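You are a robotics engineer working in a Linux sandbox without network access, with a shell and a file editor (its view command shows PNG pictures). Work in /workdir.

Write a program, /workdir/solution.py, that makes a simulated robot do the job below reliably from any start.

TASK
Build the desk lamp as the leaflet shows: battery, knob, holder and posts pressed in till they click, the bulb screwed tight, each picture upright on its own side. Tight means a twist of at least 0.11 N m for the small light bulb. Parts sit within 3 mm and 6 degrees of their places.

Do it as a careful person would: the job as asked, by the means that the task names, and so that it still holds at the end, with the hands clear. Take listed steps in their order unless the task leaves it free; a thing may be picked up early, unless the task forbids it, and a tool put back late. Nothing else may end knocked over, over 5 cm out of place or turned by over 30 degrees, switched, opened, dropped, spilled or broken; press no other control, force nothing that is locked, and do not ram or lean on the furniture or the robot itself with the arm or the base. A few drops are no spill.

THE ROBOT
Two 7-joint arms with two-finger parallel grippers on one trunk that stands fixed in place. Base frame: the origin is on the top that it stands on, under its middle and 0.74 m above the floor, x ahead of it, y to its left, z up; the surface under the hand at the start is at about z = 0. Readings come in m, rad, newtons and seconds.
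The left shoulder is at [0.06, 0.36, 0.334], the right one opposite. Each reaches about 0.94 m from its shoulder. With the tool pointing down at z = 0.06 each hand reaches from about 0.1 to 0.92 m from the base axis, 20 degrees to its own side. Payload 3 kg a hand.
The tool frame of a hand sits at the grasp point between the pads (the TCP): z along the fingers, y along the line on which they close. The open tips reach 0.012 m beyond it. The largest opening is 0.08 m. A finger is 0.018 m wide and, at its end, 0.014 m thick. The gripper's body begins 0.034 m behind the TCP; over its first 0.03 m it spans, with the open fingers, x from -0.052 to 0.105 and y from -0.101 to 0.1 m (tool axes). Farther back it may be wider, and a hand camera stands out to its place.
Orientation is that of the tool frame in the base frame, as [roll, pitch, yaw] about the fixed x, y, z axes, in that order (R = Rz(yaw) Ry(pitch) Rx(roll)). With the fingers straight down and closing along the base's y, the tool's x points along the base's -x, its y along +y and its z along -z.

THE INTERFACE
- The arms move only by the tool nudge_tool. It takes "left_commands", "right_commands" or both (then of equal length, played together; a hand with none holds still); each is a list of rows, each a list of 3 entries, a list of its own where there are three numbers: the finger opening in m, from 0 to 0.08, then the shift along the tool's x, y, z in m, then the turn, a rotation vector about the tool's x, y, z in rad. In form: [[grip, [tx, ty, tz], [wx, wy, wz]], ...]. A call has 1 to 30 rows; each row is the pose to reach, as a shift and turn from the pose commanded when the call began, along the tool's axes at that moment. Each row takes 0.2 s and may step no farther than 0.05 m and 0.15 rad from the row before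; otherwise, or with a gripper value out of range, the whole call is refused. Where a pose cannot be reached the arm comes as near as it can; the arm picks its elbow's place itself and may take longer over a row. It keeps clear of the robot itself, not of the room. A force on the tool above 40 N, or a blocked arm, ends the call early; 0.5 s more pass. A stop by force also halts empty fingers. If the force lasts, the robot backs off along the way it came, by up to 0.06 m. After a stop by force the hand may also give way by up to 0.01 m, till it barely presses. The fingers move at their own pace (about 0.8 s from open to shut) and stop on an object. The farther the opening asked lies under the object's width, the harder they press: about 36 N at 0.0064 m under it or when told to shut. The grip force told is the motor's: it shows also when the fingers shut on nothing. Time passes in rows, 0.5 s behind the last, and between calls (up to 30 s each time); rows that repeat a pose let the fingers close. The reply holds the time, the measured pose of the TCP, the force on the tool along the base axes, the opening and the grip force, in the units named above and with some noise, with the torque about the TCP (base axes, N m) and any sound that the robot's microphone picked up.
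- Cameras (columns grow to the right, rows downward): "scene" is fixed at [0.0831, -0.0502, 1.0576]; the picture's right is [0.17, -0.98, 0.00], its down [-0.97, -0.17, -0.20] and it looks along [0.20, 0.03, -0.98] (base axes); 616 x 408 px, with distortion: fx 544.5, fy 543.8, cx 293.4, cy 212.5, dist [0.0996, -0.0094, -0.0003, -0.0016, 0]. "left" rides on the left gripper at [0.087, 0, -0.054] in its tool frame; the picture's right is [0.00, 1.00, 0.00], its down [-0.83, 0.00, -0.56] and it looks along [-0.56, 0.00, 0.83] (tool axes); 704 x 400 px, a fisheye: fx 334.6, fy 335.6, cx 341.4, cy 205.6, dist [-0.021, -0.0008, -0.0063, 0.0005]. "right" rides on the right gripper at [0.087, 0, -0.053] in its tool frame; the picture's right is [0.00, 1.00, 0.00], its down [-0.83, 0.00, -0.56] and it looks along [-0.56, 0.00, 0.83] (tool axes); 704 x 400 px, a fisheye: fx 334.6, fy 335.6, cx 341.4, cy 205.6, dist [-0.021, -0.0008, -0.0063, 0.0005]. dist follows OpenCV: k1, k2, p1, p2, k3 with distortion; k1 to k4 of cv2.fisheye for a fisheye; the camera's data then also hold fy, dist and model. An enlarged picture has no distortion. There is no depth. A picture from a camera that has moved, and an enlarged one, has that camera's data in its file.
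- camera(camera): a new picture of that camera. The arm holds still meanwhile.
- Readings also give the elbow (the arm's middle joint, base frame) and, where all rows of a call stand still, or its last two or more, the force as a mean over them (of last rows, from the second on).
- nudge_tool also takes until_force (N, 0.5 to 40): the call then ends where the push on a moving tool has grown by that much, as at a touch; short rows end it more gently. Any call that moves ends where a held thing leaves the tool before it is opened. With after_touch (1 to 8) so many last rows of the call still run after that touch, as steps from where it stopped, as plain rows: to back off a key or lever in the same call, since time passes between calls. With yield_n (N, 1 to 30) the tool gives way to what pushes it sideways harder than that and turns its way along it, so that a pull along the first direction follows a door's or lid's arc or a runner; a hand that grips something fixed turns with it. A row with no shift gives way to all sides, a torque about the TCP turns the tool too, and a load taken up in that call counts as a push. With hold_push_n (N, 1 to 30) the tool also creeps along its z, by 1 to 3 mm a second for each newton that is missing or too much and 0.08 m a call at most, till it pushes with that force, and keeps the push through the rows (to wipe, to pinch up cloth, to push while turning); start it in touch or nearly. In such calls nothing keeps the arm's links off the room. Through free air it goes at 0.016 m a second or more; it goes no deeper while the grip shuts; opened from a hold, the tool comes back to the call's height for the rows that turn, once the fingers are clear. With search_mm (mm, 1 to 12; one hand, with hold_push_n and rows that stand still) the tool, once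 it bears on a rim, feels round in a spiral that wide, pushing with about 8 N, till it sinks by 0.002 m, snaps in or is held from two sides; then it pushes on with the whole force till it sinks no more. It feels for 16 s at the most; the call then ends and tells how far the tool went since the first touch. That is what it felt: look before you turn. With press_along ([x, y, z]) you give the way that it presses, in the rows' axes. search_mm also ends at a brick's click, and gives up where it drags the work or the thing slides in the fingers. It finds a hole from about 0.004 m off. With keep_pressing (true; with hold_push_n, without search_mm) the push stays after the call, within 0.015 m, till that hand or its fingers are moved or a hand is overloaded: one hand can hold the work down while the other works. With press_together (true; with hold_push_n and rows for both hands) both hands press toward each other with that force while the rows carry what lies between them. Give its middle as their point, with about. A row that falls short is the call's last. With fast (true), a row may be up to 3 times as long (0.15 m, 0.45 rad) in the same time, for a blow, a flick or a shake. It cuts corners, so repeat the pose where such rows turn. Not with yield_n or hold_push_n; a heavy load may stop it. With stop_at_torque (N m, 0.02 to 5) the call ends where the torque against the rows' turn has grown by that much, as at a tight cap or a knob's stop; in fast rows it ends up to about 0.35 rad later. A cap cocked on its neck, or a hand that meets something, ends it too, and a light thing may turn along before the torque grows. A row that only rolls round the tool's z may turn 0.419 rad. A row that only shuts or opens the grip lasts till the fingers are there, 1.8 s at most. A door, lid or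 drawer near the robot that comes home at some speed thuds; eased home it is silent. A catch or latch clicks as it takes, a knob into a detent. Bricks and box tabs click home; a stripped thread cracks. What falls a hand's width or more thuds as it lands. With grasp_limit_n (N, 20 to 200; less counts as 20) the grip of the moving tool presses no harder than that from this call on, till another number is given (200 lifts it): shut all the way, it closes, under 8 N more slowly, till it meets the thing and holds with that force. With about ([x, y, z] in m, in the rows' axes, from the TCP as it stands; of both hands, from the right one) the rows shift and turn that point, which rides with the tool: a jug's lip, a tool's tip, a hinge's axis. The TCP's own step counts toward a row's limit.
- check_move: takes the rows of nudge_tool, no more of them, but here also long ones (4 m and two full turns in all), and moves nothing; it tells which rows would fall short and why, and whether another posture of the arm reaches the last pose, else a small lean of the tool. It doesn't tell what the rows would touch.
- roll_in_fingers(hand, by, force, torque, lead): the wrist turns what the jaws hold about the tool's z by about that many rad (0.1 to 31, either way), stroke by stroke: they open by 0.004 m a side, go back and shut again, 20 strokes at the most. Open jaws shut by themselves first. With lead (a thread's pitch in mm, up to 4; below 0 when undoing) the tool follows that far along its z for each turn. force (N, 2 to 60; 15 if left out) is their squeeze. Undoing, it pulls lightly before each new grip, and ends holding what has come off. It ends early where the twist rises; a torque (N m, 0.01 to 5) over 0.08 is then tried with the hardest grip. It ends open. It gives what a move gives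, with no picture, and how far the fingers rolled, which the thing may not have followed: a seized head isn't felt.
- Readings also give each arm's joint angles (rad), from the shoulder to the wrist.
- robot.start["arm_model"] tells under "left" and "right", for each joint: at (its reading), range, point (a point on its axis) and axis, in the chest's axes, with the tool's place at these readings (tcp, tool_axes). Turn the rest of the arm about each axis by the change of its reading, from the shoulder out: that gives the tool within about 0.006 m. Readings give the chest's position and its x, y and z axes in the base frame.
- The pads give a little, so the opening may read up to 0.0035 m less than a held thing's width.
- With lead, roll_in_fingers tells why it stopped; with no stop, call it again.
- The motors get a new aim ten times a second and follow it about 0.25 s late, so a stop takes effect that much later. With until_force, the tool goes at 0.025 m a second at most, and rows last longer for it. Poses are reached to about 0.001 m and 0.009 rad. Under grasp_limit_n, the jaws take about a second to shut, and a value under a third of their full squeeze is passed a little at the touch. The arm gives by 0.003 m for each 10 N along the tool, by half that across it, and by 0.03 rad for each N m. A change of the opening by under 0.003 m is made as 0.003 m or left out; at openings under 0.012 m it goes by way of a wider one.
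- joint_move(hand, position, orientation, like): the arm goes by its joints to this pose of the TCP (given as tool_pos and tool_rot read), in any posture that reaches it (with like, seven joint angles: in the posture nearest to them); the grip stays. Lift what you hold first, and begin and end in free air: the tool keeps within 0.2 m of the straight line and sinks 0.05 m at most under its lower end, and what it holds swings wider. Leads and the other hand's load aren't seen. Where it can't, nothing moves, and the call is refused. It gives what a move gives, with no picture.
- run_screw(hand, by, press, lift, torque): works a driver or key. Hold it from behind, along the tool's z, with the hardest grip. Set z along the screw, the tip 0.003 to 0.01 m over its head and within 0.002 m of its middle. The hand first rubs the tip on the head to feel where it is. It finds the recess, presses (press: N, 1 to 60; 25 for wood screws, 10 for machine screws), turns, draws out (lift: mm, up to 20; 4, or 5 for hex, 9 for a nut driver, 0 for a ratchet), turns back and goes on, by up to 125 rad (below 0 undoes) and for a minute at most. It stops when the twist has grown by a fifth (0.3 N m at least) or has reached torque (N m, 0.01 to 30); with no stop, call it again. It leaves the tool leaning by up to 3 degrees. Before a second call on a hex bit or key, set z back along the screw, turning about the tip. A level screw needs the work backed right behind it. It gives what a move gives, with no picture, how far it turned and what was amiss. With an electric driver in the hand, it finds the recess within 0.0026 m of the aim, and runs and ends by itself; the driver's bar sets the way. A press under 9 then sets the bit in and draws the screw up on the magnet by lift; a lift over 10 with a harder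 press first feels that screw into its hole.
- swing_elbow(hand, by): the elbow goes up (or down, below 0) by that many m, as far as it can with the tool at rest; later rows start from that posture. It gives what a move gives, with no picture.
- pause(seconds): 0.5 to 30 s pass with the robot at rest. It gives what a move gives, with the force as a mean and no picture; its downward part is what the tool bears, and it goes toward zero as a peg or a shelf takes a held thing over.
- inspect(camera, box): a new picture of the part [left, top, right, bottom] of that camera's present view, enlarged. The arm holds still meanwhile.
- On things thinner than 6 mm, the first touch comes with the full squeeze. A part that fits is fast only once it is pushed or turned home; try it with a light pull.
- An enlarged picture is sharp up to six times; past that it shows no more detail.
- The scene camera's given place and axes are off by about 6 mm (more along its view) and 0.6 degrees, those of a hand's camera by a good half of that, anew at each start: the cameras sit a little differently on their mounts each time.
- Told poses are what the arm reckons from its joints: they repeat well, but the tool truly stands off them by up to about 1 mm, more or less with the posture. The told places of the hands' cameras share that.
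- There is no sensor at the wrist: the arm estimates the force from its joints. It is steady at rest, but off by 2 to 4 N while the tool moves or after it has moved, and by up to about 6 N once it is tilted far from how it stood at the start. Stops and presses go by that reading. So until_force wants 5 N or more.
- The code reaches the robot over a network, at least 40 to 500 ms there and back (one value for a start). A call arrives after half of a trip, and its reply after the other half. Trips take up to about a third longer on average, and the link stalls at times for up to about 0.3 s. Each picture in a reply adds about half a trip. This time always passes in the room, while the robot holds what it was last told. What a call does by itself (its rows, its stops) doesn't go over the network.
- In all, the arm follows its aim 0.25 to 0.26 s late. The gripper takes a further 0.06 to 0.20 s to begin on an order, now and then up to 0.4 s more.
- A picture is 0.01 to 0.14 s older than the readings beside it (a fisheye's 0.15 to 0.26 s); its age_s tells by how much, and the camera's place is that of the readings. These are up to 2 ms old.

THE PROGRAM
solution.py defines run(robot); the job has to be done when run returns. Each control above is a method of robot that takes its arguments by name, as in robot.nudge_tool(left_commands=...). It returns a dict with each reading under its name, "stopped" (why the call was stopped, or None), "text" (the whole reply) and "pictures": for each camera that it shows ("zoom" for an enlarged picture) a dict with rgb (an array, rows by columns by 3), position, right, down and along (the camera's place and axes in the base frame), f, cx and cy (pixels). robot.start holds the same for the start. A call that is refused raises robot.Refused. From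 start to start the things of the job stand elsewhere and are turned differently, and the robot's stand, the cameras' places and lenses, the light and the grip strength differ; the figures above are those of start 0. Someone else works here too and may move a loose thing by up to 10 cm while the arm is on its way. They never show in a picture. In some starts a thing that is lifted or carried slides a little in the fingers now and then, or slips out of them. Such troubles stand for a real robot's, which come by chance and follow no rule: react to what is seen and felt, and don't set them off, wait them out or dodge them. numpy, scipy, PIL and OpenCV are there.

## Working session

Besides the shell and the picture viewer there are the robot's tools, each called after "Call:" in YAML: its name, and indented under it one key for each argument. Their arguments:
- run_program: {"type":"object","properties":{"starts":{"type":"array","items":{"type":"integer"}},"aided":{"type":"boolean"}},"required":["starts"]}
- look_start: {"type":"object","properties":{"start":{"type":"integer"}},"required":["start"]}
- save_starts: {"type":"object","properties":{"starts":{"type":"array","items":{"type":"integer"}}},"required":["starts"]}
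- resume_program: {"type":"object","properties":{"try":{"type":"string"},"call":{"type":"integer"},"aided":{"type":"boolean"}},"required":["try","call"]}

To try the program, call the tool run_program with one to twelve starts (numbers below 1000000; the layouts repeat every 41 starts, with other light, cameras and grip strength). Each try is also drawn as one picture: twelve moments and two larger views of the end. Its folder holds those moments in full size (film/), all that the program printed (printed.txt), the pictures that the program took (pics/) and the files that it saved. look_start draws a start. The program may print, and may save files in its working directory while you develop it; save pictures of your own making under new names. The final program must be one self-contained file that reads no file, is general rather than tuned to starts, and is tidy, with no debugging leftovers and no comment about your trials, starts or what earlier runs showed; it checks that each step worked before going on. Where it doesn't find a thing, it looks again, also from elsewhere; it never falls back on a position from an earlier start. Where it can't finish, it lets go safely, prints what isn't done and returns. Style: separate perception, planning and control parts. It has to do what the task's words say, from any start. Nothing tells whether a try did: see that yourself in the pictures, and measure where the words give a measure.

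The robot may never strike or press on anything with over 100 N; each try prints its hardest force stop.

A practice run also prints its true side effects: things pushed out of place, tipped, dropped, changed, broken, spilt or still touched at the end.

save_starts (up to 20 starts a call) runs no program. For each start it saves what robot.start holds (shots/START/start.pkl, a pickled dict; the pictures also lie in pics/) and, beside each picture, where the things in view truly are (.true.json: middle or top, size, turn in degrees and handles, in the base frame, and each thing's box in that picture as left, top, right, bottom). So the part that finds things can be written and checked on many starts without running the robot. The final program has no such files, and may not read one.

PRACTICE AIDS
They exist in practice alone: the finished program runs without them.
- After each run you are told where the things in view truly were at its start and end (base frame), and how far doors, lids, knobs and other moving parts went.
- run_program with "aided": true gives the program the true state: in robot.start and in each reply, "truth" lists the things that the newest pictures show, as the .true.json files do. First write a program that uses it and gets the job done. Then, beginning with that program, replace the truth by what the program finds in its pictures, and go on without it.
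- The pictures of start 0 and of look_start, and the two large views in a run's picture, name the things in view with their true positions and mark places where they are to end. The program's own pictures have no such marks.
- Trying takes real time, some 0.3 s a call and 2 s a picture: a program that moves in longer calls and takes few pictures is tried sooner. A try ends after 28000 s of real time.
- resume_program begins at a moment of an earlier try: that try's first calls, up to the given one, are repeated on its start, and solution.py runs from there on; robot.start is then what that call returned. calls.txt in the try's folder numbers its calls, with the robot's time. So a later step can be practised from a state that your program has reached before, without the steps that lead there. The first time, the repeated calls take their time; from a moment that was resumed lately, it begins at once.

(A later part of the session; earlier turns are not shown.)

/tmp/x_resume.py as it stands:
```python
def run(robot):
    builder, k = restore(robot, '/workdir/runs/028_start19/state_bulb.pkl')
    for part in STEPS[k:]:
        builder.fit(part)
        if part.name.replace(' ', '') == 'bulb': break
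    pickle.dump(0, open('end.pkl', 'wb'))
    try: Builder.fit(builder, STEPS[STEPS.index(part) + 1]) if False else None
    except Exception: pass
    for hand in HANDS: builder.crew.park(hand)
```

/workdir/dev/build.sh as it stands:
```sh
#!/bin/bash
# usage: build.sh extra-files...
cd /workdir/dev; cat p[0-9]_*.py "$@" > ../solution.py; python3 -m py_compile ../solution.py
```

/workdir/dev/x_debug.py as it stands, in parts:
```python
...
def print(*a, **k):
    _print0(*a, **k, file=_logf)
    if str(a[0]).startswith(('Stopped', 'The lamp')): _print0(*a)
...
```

View /workdir/runs/044_start101/film.png

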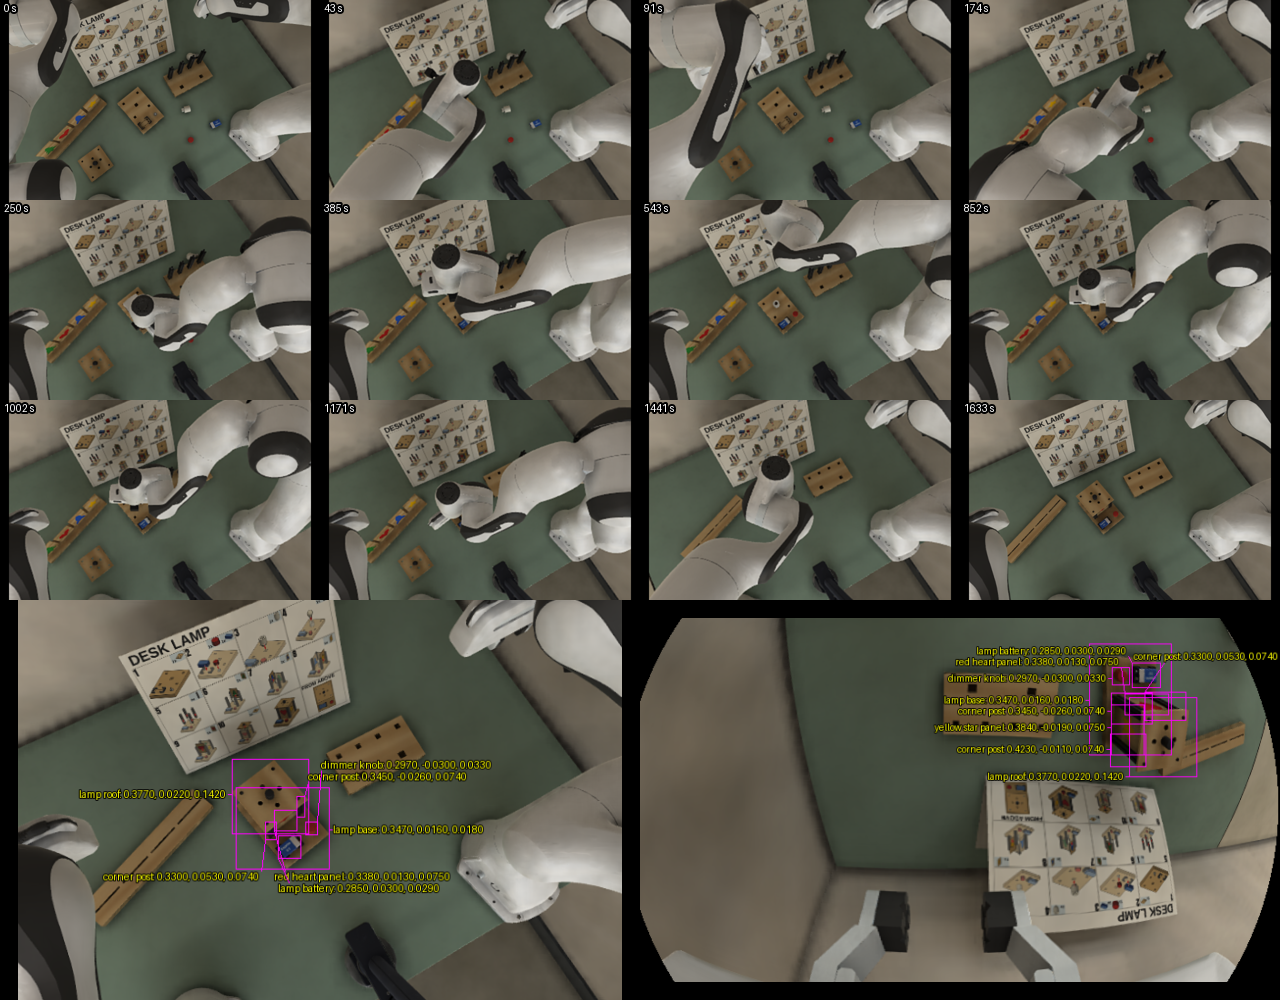

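```bash
cd /workdir/dev; cat > /tmp/chk.py <<'EOF'
import numpy as np
D={
82:"B .301 .002 50;tree .248 .047 .075 -130;rocket .252 -.01 .075 -40;star .304 .051 .075 -40;heart .308 -.005 .075 -130;roof .278 .02 .142 140;post .222 .016 .074 -130;post .274 .077 .074 -130;post .283 -.035 .074 -40;post .335 .026 .074 -40;bulb .278 .021 .061 0;battery .329 -.055 .029 50;knob .369 -.008 .033 0",
89:"B .29 .079 16;tree .271 .146 .075 -164;rocket .244 .096 .075 -74;star .321 .118 .075 -74;heart .293 .069 .075 -164;roof .282 .108 .142 -164;post .233 .135 .074 16;post .31 .157 .074 16;post .255 .058 .074 -74;post .332 .08 .074 -74;bulb .282 .107 .062 0;battery .282 .016 .029 16;knob .341 .033 .033 0",
91:"B .198 -.075 -75;tree .266 -.058 .075 -75;rocket .217 -.028 .075 15;star .238 -.106 .075 15;heart .189 -.078 .075 105;roof .227 -.068 .142 -165;post .256 -.019 .074 -76;post .276 -.096 .074 105;post .178 -.039 .074 -165;post .199 -.116 .074 -75;bulb .227 -.067 .061 0;battery .135 -.066 .029 -75;knob .151 -.125 .033 0",
96:"B .332 .07 -92;tree .402 .068 .075 88;rocket .364 .109 .075 -2;star .361 .029 .075 178;heart .322 .071 .075 -92;roof .361 .069 .142 178;post .404 .108 .074 -2;post .4 .028 .074 -92;post .324 .111 .074 178;post .32 .031 .074 88;bulb .362 .069 .061 0;battery .275 .098 .029 -91;knob .273 .037 .033 0",
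99:"B .369 .089 163;tree .349 .022 .075 -17;rocket .399 .049 .075 -106;star .323 .072 .075 -107;heart .373 .099 .075 -17;roof .361 .061 .142 163;post .387 .011 .074 -107;post .311 .034 .074 -17;post .41 .087 .074 -107;post .334 .11 .074 -107;bulb .361 .061 .061 0;battery .41 .137 .029 163;knob .352 .155 .033 0",
101:"B .347 .016 -80;tree .416 .028 .075 -80;rocket .37 .06 .075 -169;star .384 -.019 .075 -170;heart .338 .013 .075 -80;roof .377 .022 .142 10;post .409 .067 .074 -80;post .423 -.011 .074 -80;post .33 .053 .074 -170;post .345 -.026 .074 -80;bulb .377 .021 .061 0;battery .285 .03 .029 -80;knob .297 -.03 .033 0",
103:"B .333 .124 -89;tree .403 .126 .075 -89;rocket .362 .165 .075 -179;star .364 .085 .075 -178;heart .323 .124 .075 91;roof .363 .125 .142 1;post .402 .166 .074 -89;post .404 .086 .074 -88;post .322 .164 .074 1;post .324 .084 .074 -89;bulb .363 .125 .061 0;battery .275 .148 .029 -89;knob .276 .087 .033 0",
108:"B .39 .117 -94;tree .46 .112 .075 -94;rocket .423 .155 .075 176;star .417 .076 .075 176;heart .38 .118 .075 -95;roof .419 .115 .142 176;post .463 .152 .074 -4;post .456 .072 .074 -95;post .383 .158 .074 -5;post .377 .078 .074 176;bulb .42 .115 .062 0;battery .334 .147 .029 -94;knob .329 .086 .033 0",
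110:"B .218 .029 53;tree .163 .071 .075 -127;rocket .17 .015 .075 -37;star .219 .08 .075 143;heart .226 .023 .075 -127;roof .195 .048 .142 -127;post .138 .039 .074 -37;post .187 .103 .074 -127;post .202 -.009 .074 -37;post .25 .055 .074 -37;bulb .194 .047 .061 0;battery .249 -.026 .029 53;knob .286 .023 .033 0",
112:"B .349 .051 -88;tree .419 .053 .075 -88;rocket .378 .092 .075 -178;star .38 .012 .075 -179;heart .339 .051 .075 -88;roof .38 .051 .142 2;post .418 .093 .074 -179;post .42 .013 .074 -89;post .338 .091 .074 -178;post .34 .011 .074 -89;bulb .379 .052 .061 0;battery .29 .075 .029 -88;knob .292 .014 .033 0",
116:"B .394 -.056 83;tree .324 -.048 .075 -96;rocket .359 -.092 .075 174;star .368 -.013 .075 173;heart .404 -.058 .075 -97;roof .364 -.053 .142 -96;post .32 -.088 .074 -96;post .329 -.009 .074 -97;post .399 -.097 .074 -7;post .408 -.018 .074 -96;bulb .364 -.053 .062 0;battery .448 -.088 .029 84;knob .456 -.027 .033 0",
122:"B .195 -.093 21;tree .17 -.027 .075 21;rocket .147 -.079 .075 -69;star .222 -.05 .075 111;heart .198 -.101 .075 -159;roof .185 -.064 .142 -159;post .133 -.042 .074 -159;post .207 -.013 .074 -159;post .161 -.116 .074 111;post .236 -.087 .074 21;bulb .184 -.065 .061 0;battery .193 -.156 .029 21;knob .25 -.134 .033 0"}
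W={'tree':[(0,70)],'rocket':[(-40,30)],'star':[(40,30)],'heart':[(0,-10)],'roof':[(0,30)],'bulb':[(0,30)],'post':[(40,70),(-40,70),(40,-10),(-40,-10)],'battery':[(-25,-58)],'knob':[(36,-58)]}
for s,t in D.items():
    it=[x.split() for x in t.split(';')]
    b=np.array(it[0][1:3],float);a=np.radians(float(it[0][3]))
    R=np.array([[np.cos(a),np.sin(a)],[-np.sin(a),np.cos(a)]])
    worst=0;wa=0
    for n,x,y,z,r in it[1:]:
        p=1000*R@(np.array([x,y],float)-b)
        e=min(np.linalg.norm(p-w) for w in W[n]); worst=max(worst,e)
        if n not in('bulb','knob'): wa=max(wa,abs((float(r)-np.degrees(a)+45)%90-45))
    print(s,'worst mm %.1f deg %.0f'%(worst,wa))
EOF
python3 /tmp/chk.py; grep -n -i -E "click|TIGHT|twist" ../solution.py | cut -c1-170; cat x_debug.py; cat resume.sh
```

```text
82 worst mm 1.3 deg 0
89 worst mm 1.2 deg 0
91 worst mm 1.2 deg 1
96 worst mm 1.0 deg 1
99 worst mm 1.2 deg 1
101 worst mm 1.5 deg 1
103 worst mm 0.8 deg 1
108 worst mm 1.1 deg 1
110 worst mm 1.3 deg 0
112 worst mm 1.5 deg 1
116 worst mm 1.3 deg 1
122 worst mm 1.5 deg 0
1151:        twist = self.tool_at(q)[:, :3, :3].transpose(0, 2, 1) @ paths[:, 0, :3, :3]
1152:        q[:, 6] = (self.axes[6] @ self.tool[:3, 2]) * np.arctan2(twist[:, 1, 0] - twist[:, 0, 1],
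1153:                                                                 twist[:, 0, 0] + twist[:, 1, 1])
1470:         10 * MM, "click", 3 * MM, 2.4 * MM),
1472:         pinches(14, 23.6, 12, (0, 25, -20)) + pinches(3, 23.6, 12, UPSIDE_DOWN + SIDEWAYS), 11 * MM, "click", 8 * MM),
1475:         + pinches(7.5, 37, 24, (90,), (90, -90)), 11 * MM, "click", 8 * MM),
1480:           by_top_end(16, 4) + [grasp for height in (55, 30, 70) for grasp in pinches(height, 16, 4, SIDEWAYS)], 11 * MM, "click", 8 * MM)
1900:    """The connection to the robot, with its latest readings and the number of clicks heard so far."""
1904:        self.at_rest, self.clicks = True, 0
1913:        self.clicks += any(sound in str(reply.get("heard")) for sound in ("snap", "click"))
2057:    def roll(self, angle, twist, lead):
2058:        """Turns what stands between the open fingers along a thread; returns how far, and whether the twist rose."""
2059:        reply = self.link.act("roll_in_fingers", hand=self.hand, by=angle, torque=twist, lead=lead / MM)
2061:        if reply["stopped"] and "twist" not in reply["stopped"]:
2066:        """Turns what stands between the open fingers while bearing down on it; returns the twist that was left."""
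2440:    PRESS, TIGHT, LEAD, THREAD = 32.0, 0.11, 2.8 * MM, 5 * math.pi
2441:    HOME, MOUTHS = 2.0 * MM, {"click": 1.3 * MM, "screw": 4 * MM, "slide": 5 * MM, "loose": 5 * MM}
2449:        self.clicks_before, self.turned, self.fast, self.tool = crew.link.clicks, 0.0, False, reach.tool
2461:        return self.proud > self.part.entry - self.MOUTHS[self.part.fit] and not self.clicked
2464:    def clicked(self):
2465:        return self.crew.link.clicks > self.clicks_before
2544:        """Lowers the part and presses what has to click; the second way is to rub round on the rim for the way in."""
2549:        if second_way and fit in ("click", "loose") and self.on_rim:
2551:        if fit == "click" and not self.clicked:
2556:        if fit in ("click", "loose") and not self.clicked:
2563:        self.tool, self.fast = self.arm.aim, self.part.fit in ("slide", "loose") or self.part.fit == "click" and self.clicked
2586:        """Runs the bulb down its thread, then tightens it under a push that keeps the light base from turning along."""
2591:            rolled, stopped = arm.roll(min(self.straddle_globe(), free_run), self.TIGHT, self.LEAD)
2595:            firm = firm + 1 if arm.wring(angle, squeeze=28.0, push=13.0) > 2 * self.TIGHT else 0
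2612:        arm.press(0.016, self.PRESS if self.part.fit == "click" else 12.0)
2615:        self.fast = self.clicked
2628:            if {"click": self.clicked, "screw": self.fast and down}.get(part.fit, down):


# ---- development hooks (not part of the final program) ----
import pickle, time, sys, traceback, os
np.set_printoptions(precision=2, suppress=True, linewidth=170)
_D = dict(calls=0, fits=0, crew=None, t0=time.time())
_logf = open('log.txt', 'w', buffering=1); _print0 = print
def print(*a, **k):
    _print0(*a, **k, file=_logf)
    if str(a[0]).startswith(('Stopped', 'The lamp')): _print0(*a)
def _who(n=2):
    f = sys._getframe(n); names = []
    while f and len(names) < 6:
        if f.f_code.co_name not in ('act', 'play', 'glide', 'steer', 'swing', 'swing_to', '_act', 'rise', '_moved', 'rest', 'set_grip', '<genexpr>', '<module>', 'run', '_run', 'wrapper'): names.append(f.f_code.co_name)
        f = f.f_back
    return names[0] if names else ''
_act0 = Link.act
def _act(self, control, **a):
    _D['calls'] += 1
    try: r = _act0(self, control, **a)
    except Setback as e: _D['calls'] -= 1; print('     refused', control, np.array(a.get('like', [])), e); raise
    if r.get('truth'):
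        with open('truth.pkl', 'ab') as f: pickle.dump((_D['calls'], r['truth']), f)
    if control == 'inspect':
        if r.get('heard'): print('     heard at inspect', r['heard'])
        return r
    hand = a.get('hand') or ('left' if 'left_commands' in a else 'right' if 'right_commands' in a else _D.get('hand', 'left'))
    _D['hand'] = hand
    extra = {k: v[:60] if isinstance(v, str) else v for k, v in r.items() if k not in _D.setdefault('keys', set(self.robot.start)) and k not in ('truth',) and 'mean force' not in k and 'joints allow' not in k and not k.startswith('stop')}
    opts = {k: v for k, v in a.items() if k not in ('left_commands', 'right_commands', 'position', 'orientation', 'like', 'hand', 'seconds')}
    rows = a.get(hand + '_commands')
    print('%4d %6.1f %-9s %-5s %-10s' % (_D['calls'], r['clock'], _who(), hand, control[:10]), np.array(r[hand + '_tool_pos']) * 1e3, 'F', np.array(r[hand + '_force']).round(1),
          'Mz %.2f w %.1f g %.0f' % (r[hand + '_torque'][2], r[hand + '_grip_width'] * 1e3, r[hand + '_grasp_force']),
          ('rows %d %s' % (len(rows), np.r_[rows[-1][1], rows[-1][2]] * 1e3)) if rows else '', opts or '', extra or '', (r['stopped'] or '').replace('the force on the tool changed by as much as was asked', 'force').split('; the commanded')[0])
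    with open('texts.txt', 'a') as f: f.write('--- %d %s\n%s\n' % (_D['calls'], control, r['text']))
    return r
Link.act = _act
_snap0 = Eye.snap
def _snap(self, *a, **k):
    v = _snap0(self, *a, **k); v.call = _D['calls']; v.hand = self.arm.hand; v.tool = self.arm.pose
    return v
Eye.snap = _snap
def _name(shape):
    for k, v in list(globals().items()) + list(PANELS.items()):
        if v is shape: return k
    return shape.pieces and [(type(p).__name__, p.points, p.colour, p.traced) for p in shape.pieces]
_refine0 = refine
def refine(views, thing, frame, spread, reach, blockers=()):
    pose, match = _refine0(views, thing, frame, spread, reach, blockers)
    who = sys._getframe(1).f_code.co_name
    who = sys._getframe(2).f_code.co_name if who == 'settle' else who
    if who not in ('<listcomp>', 'retilt', 'respin', 'spot', 'find_leaflet', 'in_fingers', 'in_seat', 'study'): _record(who, views, thing, frame, spread, reach, blockers, pose, match)
    return pose, match
_inf0 = in_fingers
def in_fingers(view, held, tool, spread=IN_HAND):
    pose, match = _inf0(view, held, tool, spread); _record('gauge' if spread is IN_HAND else 'taker', [view], held, tool, spread, .002, [], pose, match); return pose, match
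_ins0 = in_seat
def in_seat(view, thing, blockers, spread=SEATED):
    pose, match = _ins0(view, thing, blockers, spread); _record('confirm' if spread is SEATED else 'berth', [view], thing, thing.pose, spread, .003, blockers, pose, match); return pose, match
_study0 = study
def study(views, lead, known):
    t0 = time.process_time(); find = _study0(views, lead, known); print('     study score %.2f at' % find.score, find.thing.middle * 1e3, 'z axis', find.thing.pose[:3, 2], '%.0fs' % (time.process_time() - t0))
    for v in views: _record('study', [v], lead, lead.pose, TUMBLED, .005, known, find.thing.pose, match_of(v, lead.shape, find.thing.pose, known))
    return find
_leads0 = leads
def leads(views, shape, known):
    t0 = time.process_time(); out = _leads0(views, shape, known); print('     leads', [(t.middle[:2] * 1e3).round().tolist() for t in out[:6]], '%.0fs' % (time.process_time() - t0)); return out
def _record(who, views, thing, frame, spread, reach, blockers, pose, match):
        _D['fits'] += 1; v = views[-1]
        d = step_of(inv(frame) @ pose @ inv(thing.pose) @ frame)
        print('     fit %d (call %d) %s %s match %.2f moved' % (_D['fits'], v.call, who, str(_name(thing.shape))[:8], match), d * 1e3)
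        with open('fits.pkl', 'ab') as f:
            pickle.dump(dict(n=_D['fits'], call=v.call, who=who, shape=_name(thing.shape), prior=thing.pose, pose=pose, frame=frame, spread=spread, reach=reach, match=match,
                             blockers=[(_name(b.shape), b.pose) for b in blockers], hands=[(_name(b.shape), b.pose) for b in v.hands], cam=v.pose, f=v.f, c=v.centre, tool=v.tool,
                             balance=v.balance, jpg=cv2.imencode('.jpg', v.rgb, [cv2.IMWRITE_JPEG_QUALITY, 97])[1]), f)
_wide0 = Scout.wide_views
def _wide(self, survey):
    vs = _wide0(self, survey)
    for v in vs:
        with open('wide.pkl', 'ab') as f:
            pickle.dump(dict(call=v.call, hands=[(_name(b.shape), b.pose) for b in v.hands], cam=v.pose, f=v.f, c=v.centre, balance=v.balance, jpg=cv2.imencode('.jpg', v.rgb, [cv2.IMWRITE_JPEG_QUALITY, 97])[1]), f)
    return vs
Scout.wide_views = _wide
_run0 = run
def run(robot):
    try: _run0(robot)
    except Exception:
        print('Error', traceback.format_exc()); _print0(traceback.format_exc()[-600:])
    print('===== end after call', _D['calls'], 'cpu %.0f real %.0f' % (time.process_time(), time.time() - _D['t0']))
_fit0 = Builder.fit
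def _fit(self, part):
    _D['crew'] = self.crew
    c = self.crew
    print('=====', part.name, 'after call', _D['calls'], 'cpu %.0f real %.0f' % (time.process_time(), time.time() - _D['t0']))
    state = dict(things={n: (_name(t.shape), t.pose) for n, t in c.world.things.items()}, carriers=dict(c.world.carriers), wall=c.world.right_wall, calls=_D['calls'],
                 eyes={h: (e.mount, e.balance, {k: v for k, v in e.lens.items()}) for h, e in c.eyes.items()}, start={k: v for k, v in c.link.robot.start.items() if k != 'pictures'} if 'start' not in _D else _D['start'],
                 grips={h: a.grip for h, a in c.arms.items()}, part=part.name)
    pickle.dump(state, open('state_%s.pkl' % part.name.replace(' ', ''), 'wb'))
    return _fit0(self, part)
Builder.fit = _fit
def _shape(n): return PANELS[n] if n in PANELS else globals()[n]
def restore(robot, path):
    st = pickle.load(open(path, 'rb')); _D['start'] = st['start']; _D['calls'] = st['calls']
    now = dict(robot.start)
    robot.start.setdefault('arm_model', st['start']['arm_model'])
    robot.start['pictures'] = {h: st['eyes'][h][2] for h in HANDS}
    for k, v in st['start'].items(): robot.start.setdefault(k, v)
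    b = Builder(robot); c = b.crew
    c.link.act('pause', seconds=.5)
    for h in HANDS:
        c.eyes[h].mount, c.eyes[h].balance, _ = st['eyes'][h]; c.arms[h].grip = st['grips'][h]; c.arms[h].aim = c.arms[h].pose
    for n, (s, p) in st['things'].items(): c.world.put(n, Thing(_shape(s), p), st['carriers'][n])
    c.world.right_wall = st['wall']
    return b, [p.name for p in STEPS].index(st['part'])

#!/bin/bash
# usage: resume.sh run part [last-part] [extra files]   -> builds a solution that goes on from the saved state
cd /workdir/dev; run=$1; part=$2; last=$3; shift 3
cat > /tmp/x_resume.py <<EOF
def run(robot):
    builder, k = restore(robot, '/workdir/runs/$run/state_$part.pkl')
    for part in STEPS[k:]:
        builder.fit(part)
        if part.name.replace(' ', '') == '$last': break
    pickle.dump(0, open('end.pkl', 'wb'))
    try: Builder.fit(builder, STEPS[STEPS.index(part) + 1]) if False else None
    except Exception: pass
    for hand in HANDS: builder.crew.park(hand)
EOF
./build.sh x_debug.py /tmp/x_resume.py "$@"
python3 -c "
import pickle; print('resume at call', pickle.load(open('/workdir/runs/$run/state_$part.pkl','rb'))['calls'])"
```

```bash
cd /workdir/dev; cat p9_build.py
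```

```text
# ======================================================================================
# Control: building the lamp
# ======================================================================================

TOUCH = 8.0


class Fitting:
    """One attempt to make a held part fast in its seat."""

    PRESS, TIGHT, LEAD, THREAD = 32.0, 0.11, 2.8 * MM, 5 * math.pi
    HOME, MOUTHS = 2.0 * MM, {"click": 1.3 * MM, "screw": 4 * MM, "slide": 5 * MM, "loose": 5 * MM}
    PECKS = 0.8 * MM * np.array([(0, 0), (0, 1), (0, -1), (1, 0), (-1, 0), (0, 2), (0, -2), (0, 0)])

    def __init__(self, crew, scout, part, reach):
        self.crew, self.scout, self.part, self.reach = crew, scout, part, reach
        self.world, self.arm = crew.world, crew.arms[reach.hand]
        self.seat = inv(self.world.things["base"].pose) @ reach.pose
        self.aside = (0.0, 0.0)
        self.clicks_before, self.turned, self.fast, self.tool = crew.link.clicks, 0.0, False, reach.tool

    @property
    def place(self):
        return self.world.things["base"].pose @ self.seat

    @property
    def proud(self):
        return (inv(self.place) @ self.arm.held.pose)[2, 3]

    @property
    def on_rim(self):
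        return self.proud > self.part.entry - self.MOUTHS[self.part.fit] and not self.clicked

    @property
    def clicked(self):
        return self.crew.link.clicks > self.clicks_before

    def over(self, height):
        """The tool pose that holds the part at a height over its seat, or a little aside of it."""
        x, y = self.aside
        return shift(z=height) @ self.place @ shift(x + self.part.draw / 3, y) @ inv(self.arm.load.pose)

    def gauge_panel(self):
        """Measures a panel where its lower end, which is hard to tell from the base's wood, shows against the table.

        Seen edge on, it shows that it has slid, but not how far: that takes a look from the side."""
        near = max(np.array([(35.5, 0, 3), (-35.5, 0, 3)]) * MM, key=lambda end: apply(self.arm.load.pose, end)[0])
        self.arm.glide(self.crew.tactics.backdrop(self.reach, apply(self.arm.load.pose, near)))
        before = self.arm.load.middle
        self.scout.gauge(self.arm.hand)
        if np.linalg.norm(self.arm.load.middle - before) > 0.003:
            self.scout.gauge_across(self.arm.hand)
        self.arm.glide(self.reach.before, 0.015)

    def line_up(self):
        """Brings the part to just over its seat; False if a close look shows that the reach has to be planned anew."""
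        arm, part = self.arm, self.part
        self.crew.travel(arm.hand, self.reach.posture)
        if part.fit == "slide":
            self.gauge_panel()
        for height in (0.016, 0.008):
            self.scout.locate(arm.hand, "base")
            if part.fit != "slide":
                self.scout.gauge(arm.hand)
            distance, angle = gap(self.over(self.reach.short), self.reach.tool)
            if distance > 0.008 or angle > 0.1:
                return False
            if arm.steer(self.over(part.entry + height), until_force=TOUCH):
                arm.rise(0.02)
                raise Setback(f"the {part.name} met something over its seat")
        return True

    def lower(self):
        """Lowers the part till it bears: slowly through the mouth and over the last stretch."""
        entry, end = self.part.entry, self.reach.short - 0.002
        heights = [*np.arange(entry + 0.001, entry - 0.004, -0.0012), *np.arange(entry - 0.005, 0.012, -0.008),
                   *np.arange(min(entry - 0.005, 0.01), end, -0.002), end]
        for _ in range(3):
            rest = [self.over(height) for height in heights if height < self.proud or height == end]
            if not self.arm.play(rest, until_force=TOUCH) or self.part.fit != "slide" or self.on_rim or self.proud < self.HOME:
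                return

    def hook_in(self):
        """Dips one long edge of the battery into its narrow clip, brings it up against that side and rights it there."""
        def tilted(side, across, height, lean):
            edge = shift(y=side * BATTERY.high[1])
            return (self.place @ shift(self.part.draw / 3, side * across * MM, self.part.entry + height * MM)
                    @ edge @ turn(x=-side * lean) @ inv(edge) @ inv(self.arm.load.pose))

        steps = [(-2, 6, 0.1), (-2, 5, 0.2), *[(-2, height, 0.2) for height in (3, 1, -0.5, -2, -2)],
                 *[(across, -2, 0.2) for across in (-1, 0, 1, 1.5, 1.5)], *[(1.5, -2, lean) for lean in (0.15, 0.1, 0.05, 0)]]
        paths = {side: np.array([tilted(side, *step) for step in steps]) for side in (1, -1)}
        rooms = {side: self.crew.planner.hand_room(path, hand_spheres(self.arm.width)).min() for side, path in paths.items()}
        side = max(rooms, key=rooms.get)
        if rooms[side] > 0:
            self.arm.play(paths[side], until_force=2 * TOUCH)
            self.world.move("base", shift(*side * 1.0 * MM * self.place[:3, 1]) @ self.world.things["base"].pose)
            self.arm.steer(self.over(self.proud))
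            self.lower()

    def find_mouth(self):
        """Lowers the part; as long as it lands on the rim, lifts it and tries a little aside."""
        for x, y in self.PECKS:
            if not self.on_rim:
                return
            self.aside = (2 * x if self.part.fit == "slide" else x, y)
            self.arm.home_in(self.over(self.part.entry + 0.002), self.arm.load.pose[:3, 3])
            self.lower()

    def draw_back(self, distance):
        if distance:
            self.arm.glide(shift(*-distance * self.place[:3, 0]) @ self.arm.aim, 0.001)

    def insert(self, second_way):
        """Lowers the part and presses what has to click; the second way is to rub round on the rim for the way in."""
        arm, fit, short = self.arm, self.part.fit, self.reach.short
        if self.part.shape is BATTERY and not second_way:
            self.hook_in()
        self.find_mouth()
        if second_way and fit in ("click", "loose") and self.on_rim:
            arm.play([arm.aim] * 5, hold_push_n=12.0, search_mm=2.5, press_along=(-arm.pose[2, :3]).tolist())
        if fit == "click" and not self.clicked:
            arm.relax()
            self.draw_back(self.part.draw)
            arm.press(self.proud - short + 0.012, self.PRESS * (0.6 if short else 1))
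        arm.relax()
        if fit in ("click", "loose") and not self.clicked:
            self.scout.gauge(arm.hand)
        if self.on_rim or self.proud > 0.05:
            arm.rise(self.part.entry + 0.012 - self.proud)
            raise Setback(f"the {self.part.name} didn't go in")

    def release(self):
        self.tool, self.fast = self.arm.aim, self.part.fit in ("slide", "loose") or self.part.fit == "click" and self.clicked
        self.world.put(self.part.name, Thing(self.part.shape, self.place), "base")
        self.arm.let_go(self.reach.grasp.opening, shift(z=0.06) @ self.tool)

    def over_globe(self, height=0.0):
        """The tool pose, upright and turned as the hand is now, from which the bulb is screwed."""
        return shift(*apply(self.place, (0, 0, 0.048 + height)) - self.arm.pose[:3, 3]) @ upright(self.arm.pose)

    def come_to_globe(self, height=0.0):
        if self.arm.steer(self.over_globe(height), until_force=2 * TOUCH):
            self.arm.rise(0.05)
            raise Setback("the fingers don't get round the bulb")

    def straddle_globe(self):
        """Brings the open fingers round the globe and back to where a stroke begins; returns that stroke's length."""
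        first, length, blocked = self.crew.tactics.stroke(self.arm.hand, self.arm.joints, self.over_globe(), self.arm.grip)
        self.come_to_globe(0.08 * blocked)
        with suppress(OutOfReach):
            self.arm.glide(self.over_globe(0.08 * blocked) @ turn(z=first))
        self.come_to_globe()
        return length

    def screw(self):
        """Runs the bulb down its thread, then tightens it under a push that keeps the light base from turning along."""
        arm, stopped, firm = self.arm, False, 0
        arm.grip = 0.05
        arm.steer(self.over_globe(0.04))
        while not stopped and (free_run := self.THREAD - 1.2 - self.turned) > 0.1:
            rolled, stopped = arm.roll(min(self.straddle_globe(), free_run), self.TIGHT, self.LEAD)
            self.turned += rolled
        for _ in range(14):
            angle = min(self.straddle_globe(), 0.37)
            firm = firm + 1 if arm.wring(angle, squeeze=28.0, push=13.0) > 2 * self.TIGHT else 0
            self.turned += angle
            self.fast = firm >= (1 if self.turned > self.THREAD + 0.2 else 4)
            if self.fast:
                break
        arm.rise(0.06)

    def press_home(self):
        """Presses a part that is all but in its seat down: a thin one with one fingertip, a wide one flat under both."""
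        arm, thin = self.arm, self.part.shape.high[2] > 0.1
        tool = upright(self.tool) if lean_of(self.tool @ FINGERS_DOWN) < 0.1 else self.tool
        tip = np.array([np.clip(-0.3 * tool[2, 0], -0.009, 0.009), 0.005 * thin, 0.012])
        on_top = shift(*apply(self.place, (self.part.draw, 0, self.part.shape.high[2])) - apply(tool, tip)) @ tool
        arm.steer(shift(z=0.04) @ on_top)
        arm.set_grip(0.0)
        arm.steer(shift(z=-0.002) @ on_top, until_force=TOUCH)
        self.draw_back(2 * self.part.draw)
        arm.press(0.016, self.PRESS if self.part.fit == "click" else 12.0)
        arm.rise(0.05)
        arm.set_grip(0.04)
        self.fast = self.clicked

    def make_sure(self):
        """Screws or presses the part home unless it is fast, and looks at it in its seat; tells whether it is home."""
        arm, part = self.arm, self.part
        for _ in range(3):
            if not self.fast:
                self.crew.return_to(arm.hand, shift(z=0.06) @ self.tool, self.reach.posture)
                self.scout.locate(arm.hand, "base")
                self.screw() if part.fit == "screw" else self.press_home()
            self.scout.locate(arm.hand, "base")
            proud = self.scout.confirm(arm.hand, part.name)
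            down = proud < self.HOME or self.turned > 0.9 * self.THREAD
            if {"click": self.clicked, "screw": self.fast and down}.get(part.fit, down):
                return True
            self.fast = False
        self.world.put(part.name, Thing(part.shape, shift(z=proud) @ self.place))
        return False


class Builder:
    """Brings part after part from where it lies to its seat."""

    PATIENCE, STEPS_A_PART, FUMBLES = 16, 60, 4

    def __init__(self, robot):
        self.crew = Crew(robot)
        self.scout = Scout(self.crew)
        self.world, self.tactics, self.arms = self.crew.world, self.crew.tactics, self.crew.arms
        self.to_do, self.source, self.berths, self.fitting = list(STEPS), None, {}, None
        self.fumbles = self.snatches = 0

    @property
    def holder(self):
        """The arm that holds a part, or None."""
        return next((arm for arm in self.arms.values() if arm.part), None)

    def close_on(self, arm, part, grasp, pose):
        """Goes straight in to the grasp, shuts the fingers and makes sure that the part is between them.

        For the thin edges of a panel that lies flat, the fingertips go on down till they touch."""
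        tool = pose @ grasp.pose
        arm.grip = grasp.opening
        if arm.steer(tool @ shift(z=-0.035), until_force=TOUCH) or arm.steer(tool, 0.003, until_force=TOUCH):
            if gap(arm.pose, tool)[0] > (0.008 if grasp.rough else 0.0025):
                arm.glide(arm.aim @ shift(z=-0.04))
                raise Lost(part.name, "or something else was in the fingers' way")
            arm.steer(arm.pose @ shift(z=-0.3 * MM))
        elif part.fit == "slide" and grasp.width > 0.06:
            arm.glide(shift(z=-0.005) @ tool, 0.001, until_force=TOUCH)
            arm.relax()
        arm.shut()
        if not max(0.0 if grasp.rough else grasp.width - 0.0036, arm.EMPTY) < arm.width < grasp.width + 0.002:
            arm.let_go(grasp.opening, tool @ shift(z=-0.06))
            raise Lost(part.name, "didn't come to lie between the fingers")
        in_hand = inv(arm.pose) @ pose
        in_hand[1, 3] -= apply(in_hand, grasp.pose[:3, 3])[1]
        arm.hold(part, in_hand)

    def pick(self, part, reach):
        """Picks the part up, unless a close look shows that the reach has to be planned anew."""
        arm = self.arms[reach.hand]
        self.crew.travel(reach.hand, reach.posture)
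        arm.set_grip(reach.grasp.gape)
        self.scout.locate(reach.hand, part.name)
        pose = self.world.things[part.name].pose
        distance, angle = gap(pose @ reach.grasp.pose, reach.tool)
        if distance < 0.005 and angle < 0.1 and self.tactics.feasible([replace(reach, pose=pose)], [part.name]):
            self.close_on(arm, part, reach.grasp, pose)
            self.source, self.fumbles = (pose, self.world.carriers[part.name]), 0
            self.world.take(part.name)
            arm.rise(0.045, 0.012)
            if self.fitting and self.fitting.part is part and gap(pose, self.fitting.place)[0] < part.entry:
                self.check_parted(arm, pose)

    def check_parted(self, arm, pose):
        """Makes sure that the base has stayed down as a part was lifted out of it; if not, sets both down again."""
        try:
            self.scout.locate(arm.hand, "base")
        except Lost:
            if arm.part:
                arm.glide(pose @ inv(arm.load.pose), 0.005, until_force=2 * TOUCH)
                self.world.put(arm.part.name, Thing(arm.part.shape, self.fitting.place), "base")
                arm.let_go(arm.grasp.opening, shift(z=0.06) @ arm.aim)
            raise

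    def snatch(self, part, reach):
        """Picks the part up by a rough grasp, after which it has to be laid down and looked at anew."""
        arm, self.snatches = self.arms[reach.hand], self.snatches + 1
        self.crew.travel(reach.hand, reach.posture)
        arm.set_grip(reach.grasp.opening)
        self.close_on(arm, part, reach.grasp, reach.pose)
        self.source, self.fumbles = None, self.FUMBLES
        self.world.take(part.name)
        arm.glide(shift(z=0.01) @ arm.aim, 0.005)
        arm.glide(arm.aim @ shift(z=-0.04), 0.012)

    def drag(self, part, reach, pull):
        """Draws a part along the table under the shut fingertips; after that it has to be looked at anew."""
        arm, self.snatches = self.arms[reach.hand], 0
        self.crew.travel(reach.hand, reach.posture)
        arm.set_grip(0.0)
        arm.steer(shift(z=0.008) @ reach.tool, until_force=TOUCH)
        if arm.steer(shift(z=-0.008) @ reach.tool, 0.002, until_force=TOUCH):
            arm.glide(shift(*pull) @ arm.aim, 0.0035, hold_push_n=TOUCH, press_along=(-arm.pose[2, :3]).tolist())
        arm.rise(0.06)
        arm.set_grip(arm.WIDE)
        self.world.astray.add(part.name)

    def put_down(self, part, reach):
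        arm = self.arms[reach.hand]
        self.crew.travel(reach.hand, reach.posture)
        self.scout.gauge(reach.hand)
        if gap(reach.pose @ inv(arm.load.pose), reach.pose @ reach.grasp.pose)[0] > 0.004:
            return
        arm.steer(shift(z=reach.short - 0.5 * MM) @ reach.pose @ inv(arm.load.pose), until_force=6.0)
        put_back = self.source and reach.pose is self.source[0]
        self.world.put(part.name, Thing(part.shape, reach.pose), self.source[1] if put_back else None)
        arm.let_go(reach.grasp.opening, arm.aim @ shift(z=-0.06))
        arm.set_grip(reach.grasp.gape)
        if self.fumbles >= self.FUMBLES:
            self.world.astray.add(part.name)
        else:
            self.scout.locate(reach.hand, part.name)
        self.fumbles = 0

    def hand_over(self, part, give, take):
        giver, taker = self.arms[give.hand], self.arms[take.hand]
        self.crew.travel(give.hand, give.posture)
        giver.steer(give.tool)
        self.crew.travel(take.hand, take.posture, alone=False)
        taker.set_grip(take.grasp.gape)
        self.scout.gauge(give.hand)
        view = self.crew.look(take.hand, grown(giver.held, 0.008))
        pose, match = in_fingers(view, giver.held, giver.pose, IN_OTHER_HAND)
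        pose = pose if match > 0.3 else giver.held.pose
        distance, angle = gap(pose @ take.grasp.pose, take.tool)
        giver.load.pose = inv(giver.pose) @ pose
        if distance < 0.008 and angle < 0.12 and self.tactics.clearance(giver.grasp, take.grasp) > 2 * MM:
            self.close_on(taker, part, take.grasp, pose)
            giver.let_go(give.grasp.opening, giver.aim @ shift(z=-0.06))

    def seat(self, part, reach):
        """Lines the part up over its seat, lowers it in and lets go."""
        fitting = Fitting(self.crew, self.scout, part, reach)
        self.fitting, self.berths["base"] = fitting, fitting.seat
        if fitting.line_up():
            fitting.insert(second_way=self.fumbles % 2 == 1)
            fitting.release()

    def slide(self, move):
        """Pushes or tows a thing along the table, unless a close look shows that it stands elsewhere."""
        name, reach, way = move.name, move.reach, unit(move.by)
        arm, slack = self.arms[reach.hand], 0.0 if move.towed else self.tactics.PUSH_GAP
        self.crew.travel(reach.hand, reach.posture)
        arm.set_grip(arm.WIDE)
        self.scout.locate(reach.hand, name)
        thing = self.world.things[name]
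        tool = thing.pose @ reach.grasp.pose
        if gap(tool, reach.tool)[0] > 0.005:
            return
        if name != "base":
            self.tactics.origins.setdefault(name, thing.middle)
        arm.set_grip(reach.grasp.opening)
        if arm.steer(shift(z=0.03) @ tool, until_force=TOUCH) or arm.steer(tool, 0.005, until_force=TOUCH):
            arm.rise(0.06)
            raise Setback(f"the fingers don't get down to the {name}")
        if move.towed:
            arm.shut()
        blocked = arm.glide(shift(*move.by + slack * way) @ arm.aim, 0.004, until_force=20.0)
        distance = max((arm.pose - tool)[:3, 3] @ way - slack, 0.0)
        self.world.move(name, shift(*distance * way) @ thing.pose)
        arm.let_go(reach.grasp.opening, shift(*-0.7 * slack * way) @ arm.aim)
        arm.rise(0.06)
        arm.set_grip(arm.WIDE)
        self.world.astray.add(name)
        if blocked:
            raise Setback(f"the {name} doesn't slide freely")

    def way_down(self, arm, finals):
        """A reach that lays the arm's load down: where it can be taken further, or back, or at least on a free place."""
        load = arm.part, arm.hand, arm.grasp
        return (self.tactics.resting_place(*load, finals) or self.source and cheapest(self.tactics.laying(*load, [self.source[0]]))
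                or self.tactics.last_resort(*load))

    def way_out(self, part):
        """A step that gets a loose part out of an awkward place: a snatch, or a drag where snatches don't do it."""
        snatch = self.tactics.snatch(part)
        if (not snatch or self.snatches > 1) and (drag := self.tactics.dragging(part)):
            return self.drag, part, *drag
        return snatch and (self.snatch, part, snatch)

    def way_to_get(self, part, finals):
        """The next step toward holding a part: a proper pick, or else something that makes one possible."""
        pick = self.tactics.pick(part, self.world.things[part.name].pose, finals).reach
        loose = any(finals.values()) and not self.world.carriers[part.name]
        if loose and (not pick or self.fumbles >= self.FUMBLES) and (way := self.way_out(part)):
            return way
        if pick:
            return self.pick, part, pick
        return (move := self.tactics.making_room(part)) and (self.slide, move)

    def way_on(self, part, arm, finals):
        """The next step with a held part; after too many setbacks with one grasp, it is laid down for a new one."""
        if self.fumbles < self.FUMBLES:
            if ways := self.tactics.seatings(part, arm.hand, [arm.grasp]):
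                return self.seat, part, min(ways, key=lambda way: way.cost + 0.7 * joint_span(arm.joints, way.posture))
            if meeting := self.tactics.meeting(part, arm.hand, arm.grasp, finals):
                return self.hand_over, part, *meeting
        return (reach := self.way_down(arm, finals)) and (self.put_down, part, reach)

    def advance(self, part):
        """Takes the part one step toward its seat, and notes the reaches of a step that fails."""
        finals = self.tactics.final_grasps(part)
        if not (plan := self.way_on(part, self.holder, finals) if self.holder else self.way_to_get(part, finals)):
            raise DeadEnd(f"there is no way on with the {part.name}")
        step, *arguments = plan
        try:
            step(*arguments)
        except Setback as setback:
            failures = self.tactics.barred if isinstance(setback, OutOfReach) else self.tactics.tried
            failures += [each.reach if isinstance(each, Move) else each for each in arguments if isinstance(each, (Move, Reach))]
            raise

    def is_seated(self, part):
        return self.world.carriers.get(part.name) == "base"

    def fit(self, part):
        """Works at one part till it is seated; looks over the table again when things go astray or setbacks pile up."""
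        self.tactics.tried, self.tactics.barred, self.berths, self.fumbles, self.snatches = [], [], {}, 0, 0
        if carrier := self.world.carriers[part.name]:
            self.berths[carrier] = inv(self.world.things[carrier].pose) @ self.world.things[part.name].pose
        setbacks, doubtful = 0, False
        for _ in range(self.STEPS_A_PART):
            try:
                if self.world.astray or doubtful:
                    doubtful = False
                    self.scout.recover(part, self.berths)
                if not self.is_seated(part):
                    self.advance(part)
                elif self.fitting.make_sure():
                    return
                else:
                    raise Setback(f"the {part.name} stands proud")
            except Setback as setback:
                print(f"Setback: {setback}")
                setbacks += setback.weight
                self.fumbles += 1
                doubtful = setbacks % 4 == 3 or isinstance(setback, DeadEnd)
                if isinstance(setback, Lost) and not (self.holder and setback.name == part.name):
                    self.world.astray.add(setback.name)
                if setbacks >= self.PATIENCE:
                    break
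        raise Setback(f"the {part.name} couldn't be fitted")

    def arrange(self, next_move):
        """Makes the moves that `next_move` asks for, looking over the table after each."""
        for _ in range(5):
            try:
                if self.world.astray:
                    self.scout.resurvey()
                if not (move := next_move()):
                    return
                self.tactics.tried.append(move.reach)
                self.slide(move)
            except Setback as setback:
                print(f"Setback: {setback}")
                if isinstance(setback, Lost):
                    self.world.astray.add(setback.name)

    def build(self):
        for attempts_left in (2, 1, 0):
            try:
                self.scout.survey()
                break
            except Setback as setback:
                print(f"Setback: {setback}")
                if not attempts_left:
                    raise
        self.arrange(self.tactics.better_site)
        while self.to_do:
            self.fit(self.to_do[0])
            self.to_do.pop(0)

    def withdraw(self):
        """Lays down whatever is still held, puts back what was moved aside, and takes both hands clear."""
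        for _ in range(3):
            with suppress(Setback):
                if (arm := self.holder) and (reach := self.way_down(arm, self.tactics.final_grasps(arm.part))):
                    self.put_down(arm.part, reach)
        if arm := self.holder:
            with suppress(Setback):
                arm.glide(shift(z=-arm.pose[2, 3]) @ arm.aim, until_force=6.0)
            with suppress(Setback):
                arm.let_go(arm.WIDE, shift(z=0.06) @ arm.aim)
        self.arrange(self.tactics.way_back)
        for name in self.tactics.out_of_place():
            print(f"The {name} couldn't be put back.")
        for hand in 2 * HANDS:
            with suppress(Setback):
                self.crew.park(hand)


def run(robot):
    builder = Builder(robot)
    try:
        builder.build()
        print("The lamp is built.")
    except Exception as trouble:
        print(f"Stopped: {trouble}. Not fitted: {', '.join(part.name for part in builder.to_do)}.")
    builder.withdraw()
```

```bash
cd /workdir/dev; cp ../solution.py /workdir/dev/final_044.py; grep -n -A32 "def better_site" p5_plan.py p6_moves.py | cut -c1-175; ./build.sh x_debug.py
```

```text
p6_moves.py:498:    def better_site(self):
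p6_moves.py-499-        """A move of the empty base to where every part can be seated; None if it stands at such a place, or there is none."""
p6_moves.py-500-        return None if math.isfinite(self.seating_cost()) else self.rearrangement(["base"], self.seating_cost)
p6_moves.py-501-
p6_moves.py-502-    def vantages(self, hand, cameras, mount, balls, other=None):
p6_moves.py-503-        """Those camera poses that the hand can take up, as (cost, camera pose, posture)."""
p6_moves.py-504-        tools, other = np.array(cameras) @ inv(mount), self.parked[OTHER[hand]] if other is None else other
p6_moves.py-505-        free = np.flatnonzero((self.planner.hand_room(tools, balls) > 0.03) & (room_between(carry(tools, balls), other) > 0.05))
p6_moves.py-506-        postures, costs = self.planner.postures(hand, tools[free, None], other)
p6_moves.py-507-        return [(cost, cameras[k], q[0]) for k, q, cost in zip(free, postures, costs) if math.isfinite(cost)]
```

Call:
run_program:
  starts: [101,91,110]

```text
start 101: the program ran to its end; ended at 1678 s after 1002 calls; force stops 1, the hardest at 40 N; side effects: none; picture: runs/045_start101/film.png
truly, at the start (base frame, m): lamp base middle [0.349, 0.017, 0.018], turned -79.0 degrees; green tree panel middle [0.376, 0.415, 0.059], turned -69.0 degrees; blue rocket panel middle [0.434, 0.262, 0.059], turned -69.0 degrees; yellow star panel middle [0.464, 0.186, 0.059], turned -69.0 degrees; red heart panel middle [0.402, 0.338, 0.059], turned -69.0 degrees; lamp roof middle [0.242, 0.291, 0.012], turned 8.0 degrees; corner post middle [0.416, -0.172, 0.072], turned -90.0 degrees; corner post middle [0.416, -0.224, 0.072], turned -90.0 degrees; corner post middle [0.416, -0.276, 0.072], turned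 -90.0 degrees; corner post middle [0.416, -0.328, 0.072], turned -90.0 degrees; bulb holder middle [0.253, -0.16, 0.014], turned 74.0 degrees; small light bulb middle [0.457, -0.321, 0.014], turned -154.0 degrees; lamp battery middle [0.134, -0.239, 0.009], turned 85.0 degrees; dimmer knob middle [0.127, -0.109, 0.009], turned 144.0 degrees; lamp parts stand middle [0.381, -0.25, 0.009], turned -90.0 degrees; lamp leaflet middle [0.632, -0.062, 0.133], turned -94.0 degrees
truly, at the end (base frame, m): lamp base middle [0.348, 0.02, 0.018], turned -79.0 degrees; green tree panel middle [0.417, 0.033, 0.075], turned -79.0 degrees; blue rocket panel middle [0.369, 0.065, 0.075], turned -169.0 degrees; yellow star panel middle [0.384, -0.013, 0.075], turned -169.0 degrees; red heart panel middle [0.338, 0.018, 0.075], turned -79.0 degrees; lamp roof middle [0.377, 0.025, 0.142], turned -169.0 degrees; corner post middle [0.409, 0.073, 0.074], turned -169.0 degrees; corner post middle [0.424, -0.006, 0.074], turned -79.0 degrees; corner post middle [0.33, 0.057, 0.074], turned -169.0 degrees; corner post middle [0.345, -0.021, 0.074], turned 101.0 degrees; small light bulb middle [0.377, 0.025, 0.062], turned 85.0 degrees; lamp battery middle [0.286, 0.033, 0.029], turned -79.0 degrees; dimmer knob middle [0.298, -0.026, 0.033], turned -81.0 degrees
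The lamp is built.

start 91: the program ran to its end; ended at 1345 s after 839 calls; force stops 0; side effects: none; picture: runs/045_start91/film.png
truly, at the start (base frame, m): lamp base middle [0.17, 0.018, 0.018], turned -72.0 degrees; green tree panel middle [0.387, 0.518, 0.059], turned -77.0 degrees; blue rocket panel middle [0.423, 0.358, 0.059], turned -77.0 degrees; yellow star panel middle [0.441, 0.278, 0.059], turned -77.0 degrees; red heart panel middle [0.402, 0.437, 0.059], turned -77.0 degrees; lamp roof middle [0.261, 0.28, 0.012], turned -173.0 degrees; corner post middle [0.52, 0.025, 0.072], turned -100.0 degrees; corner post middle [0.51, -0.027, 0.072], turned -100.0 degrees; corner post middle [0.501, -0.078, 0.072], turned -100.0 degrees; corner post middle [0.492, -0.129, 0.072], turned -100.0 degrees; bulb holder middle [0.375, 0.105, 0.014], turned -135.0 degrees; small light bulb middle [0.415, -0.201, 0.014], turned 22.0 degrees; lamp battery middle [0.507, -0.293, 0.009], turned 163.0 degrees; dimmer knob middle [0.306, -0.208, 0.009], turned 149.0 degrees; lamp leaflet middle [0.671, 0.081, 0.133], turned -91.0 degrees; lamp parts stand middle [0.471, -0.046, 0.009], turned -100.0 degrees
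truly, at the end (base frame, m): lamp base middle [0.195, -0.079, 0.018], turned -74.0 degrees; green tree panel middle [0.263, -0.06, 0.075], turned -73.0 degrees; blue rocket panel middle [0.213, -0.032, 0.075], turned 16.0 degrees; yellow star panel middle [0.235, -0.109, 0.075], turned 16.0 degrees; red heart panel middle [0.186, -0.082, 0.075], turned 107.0 degrees; lamp roof middle [0.225, -0.071, 0.142], turned -164.0 degrees; corner post middle [0.251, -0.021, 0.074], turned -164.0 degrees; corner post middle [0.274, -0.098, 0.074], turned 106.0 degrees; corner post middle [0.174, -0.043, 0.074], turned -164.0 degrees; corner post middle [0.197, -0.12, 0.074], turned -164.0 degrees; bulb holder middle [0.224, -0.07, 0.028], turned 13.0 degrees; small light bulb middle [0.224, -0.07, 0.062], turned -129.0 degrees; lamp battery middle [0.132, -0.071, 0.029], turned -74.0 degrees; dimmer knob middle [0.15, -0.13, 0.033], turned -137.0 degrees
The lamp is built.

start 110: the program ran to its end; ended at 1573 s after 857 calls; force stops 0; side effects: none; picture: runs/045_start110/film.png
truly, at the start (base frame, m): lamp base middle [0.172, 0.04, 0.018], turned 52.0 degrees; green tree panel middle [0.391, 0.436, 0.059], turned -66.0 degrees; blue rocket panel middle [0.459, 0.287, 0.059], turned -66.0 degrees; yellow star panel middle [0.492, 0.212, 0.059], turned -66.0 degrees; red heart panel middle [0.422, 0.36, 0.059], turned -66.0 degrees; lamp roof middle [0.203, 0.25, 0.012], turned 173.0 degrees; corner post middle [0.441, -0.059, 0.072], turned -97.0 degrees; corner post middle [0.434, -0.111, 0.072], turned -97.0 degrees; corner post middle [0.428, -0.162, 0.072], turned -97.0 degrees; corner post middle [0.422, -0.214, 0.072], turned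 -97.0 degrees; bulb holder middle [0.368, 0.024, 0.014], turned 72.0 degrees; small light bulb middle [0.284, -0.25, 0.014], turned -21.0 degrees; lamp battery middle [0.335, -0.331, 0.009], turned 79.0 degrees; dimmer knob middle [0.526, -0.261, 0.009], turned 32.0 degrees; lamp leaflet middle [0.656, 0.093, 0.133], turned -91.0 degrees; lamp parts stand middle [0.396, -0.132, 0.009], turned -97.0 degrees
truly, at the end (base frame, m): lamp base middle [0.219, 0.03, 0.018], turned 52.0 degrees; green tree panel middle [0.164, 0.074, 0.075], turned -128.0 degrees; blue rocket panel middle [0.171, 0.018, 0.075], turned -38.0 degrees; yellow star panel middle [0.221, 0.08, 0.075], turned -38.0 degrees; red heart panel middle [0.227, 0.024, 0.075], turned -128.0 degrees; lamp roof middle [0.196, 0.049, 0.142], turned -128.0 degrees; corner post middle [0.139, 0.042, 0.074], turned 141.0 degrees; corner post middle [0.189, 0.105, 0.074], turned -128.0 degrees; corner post middle [0.202, -0.007, 0.074], turned -38.0 degrees; corner post middle [0.252, 0.056, 0.074], turned -128.0 degrees; bulb holder middle [0.196, 0.049, 0.028], turned 48.0 degrees; small light bulb middle [0.196, 0.049, 0.061], turned -64.0 degrees; lamp battery middle [0.249, -0.025, 0.029], turned 52.0 degrees; dimmer knob middle [0.287, 0.023, 0.033], turned -126.0 degrees
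The lamp is built.
```

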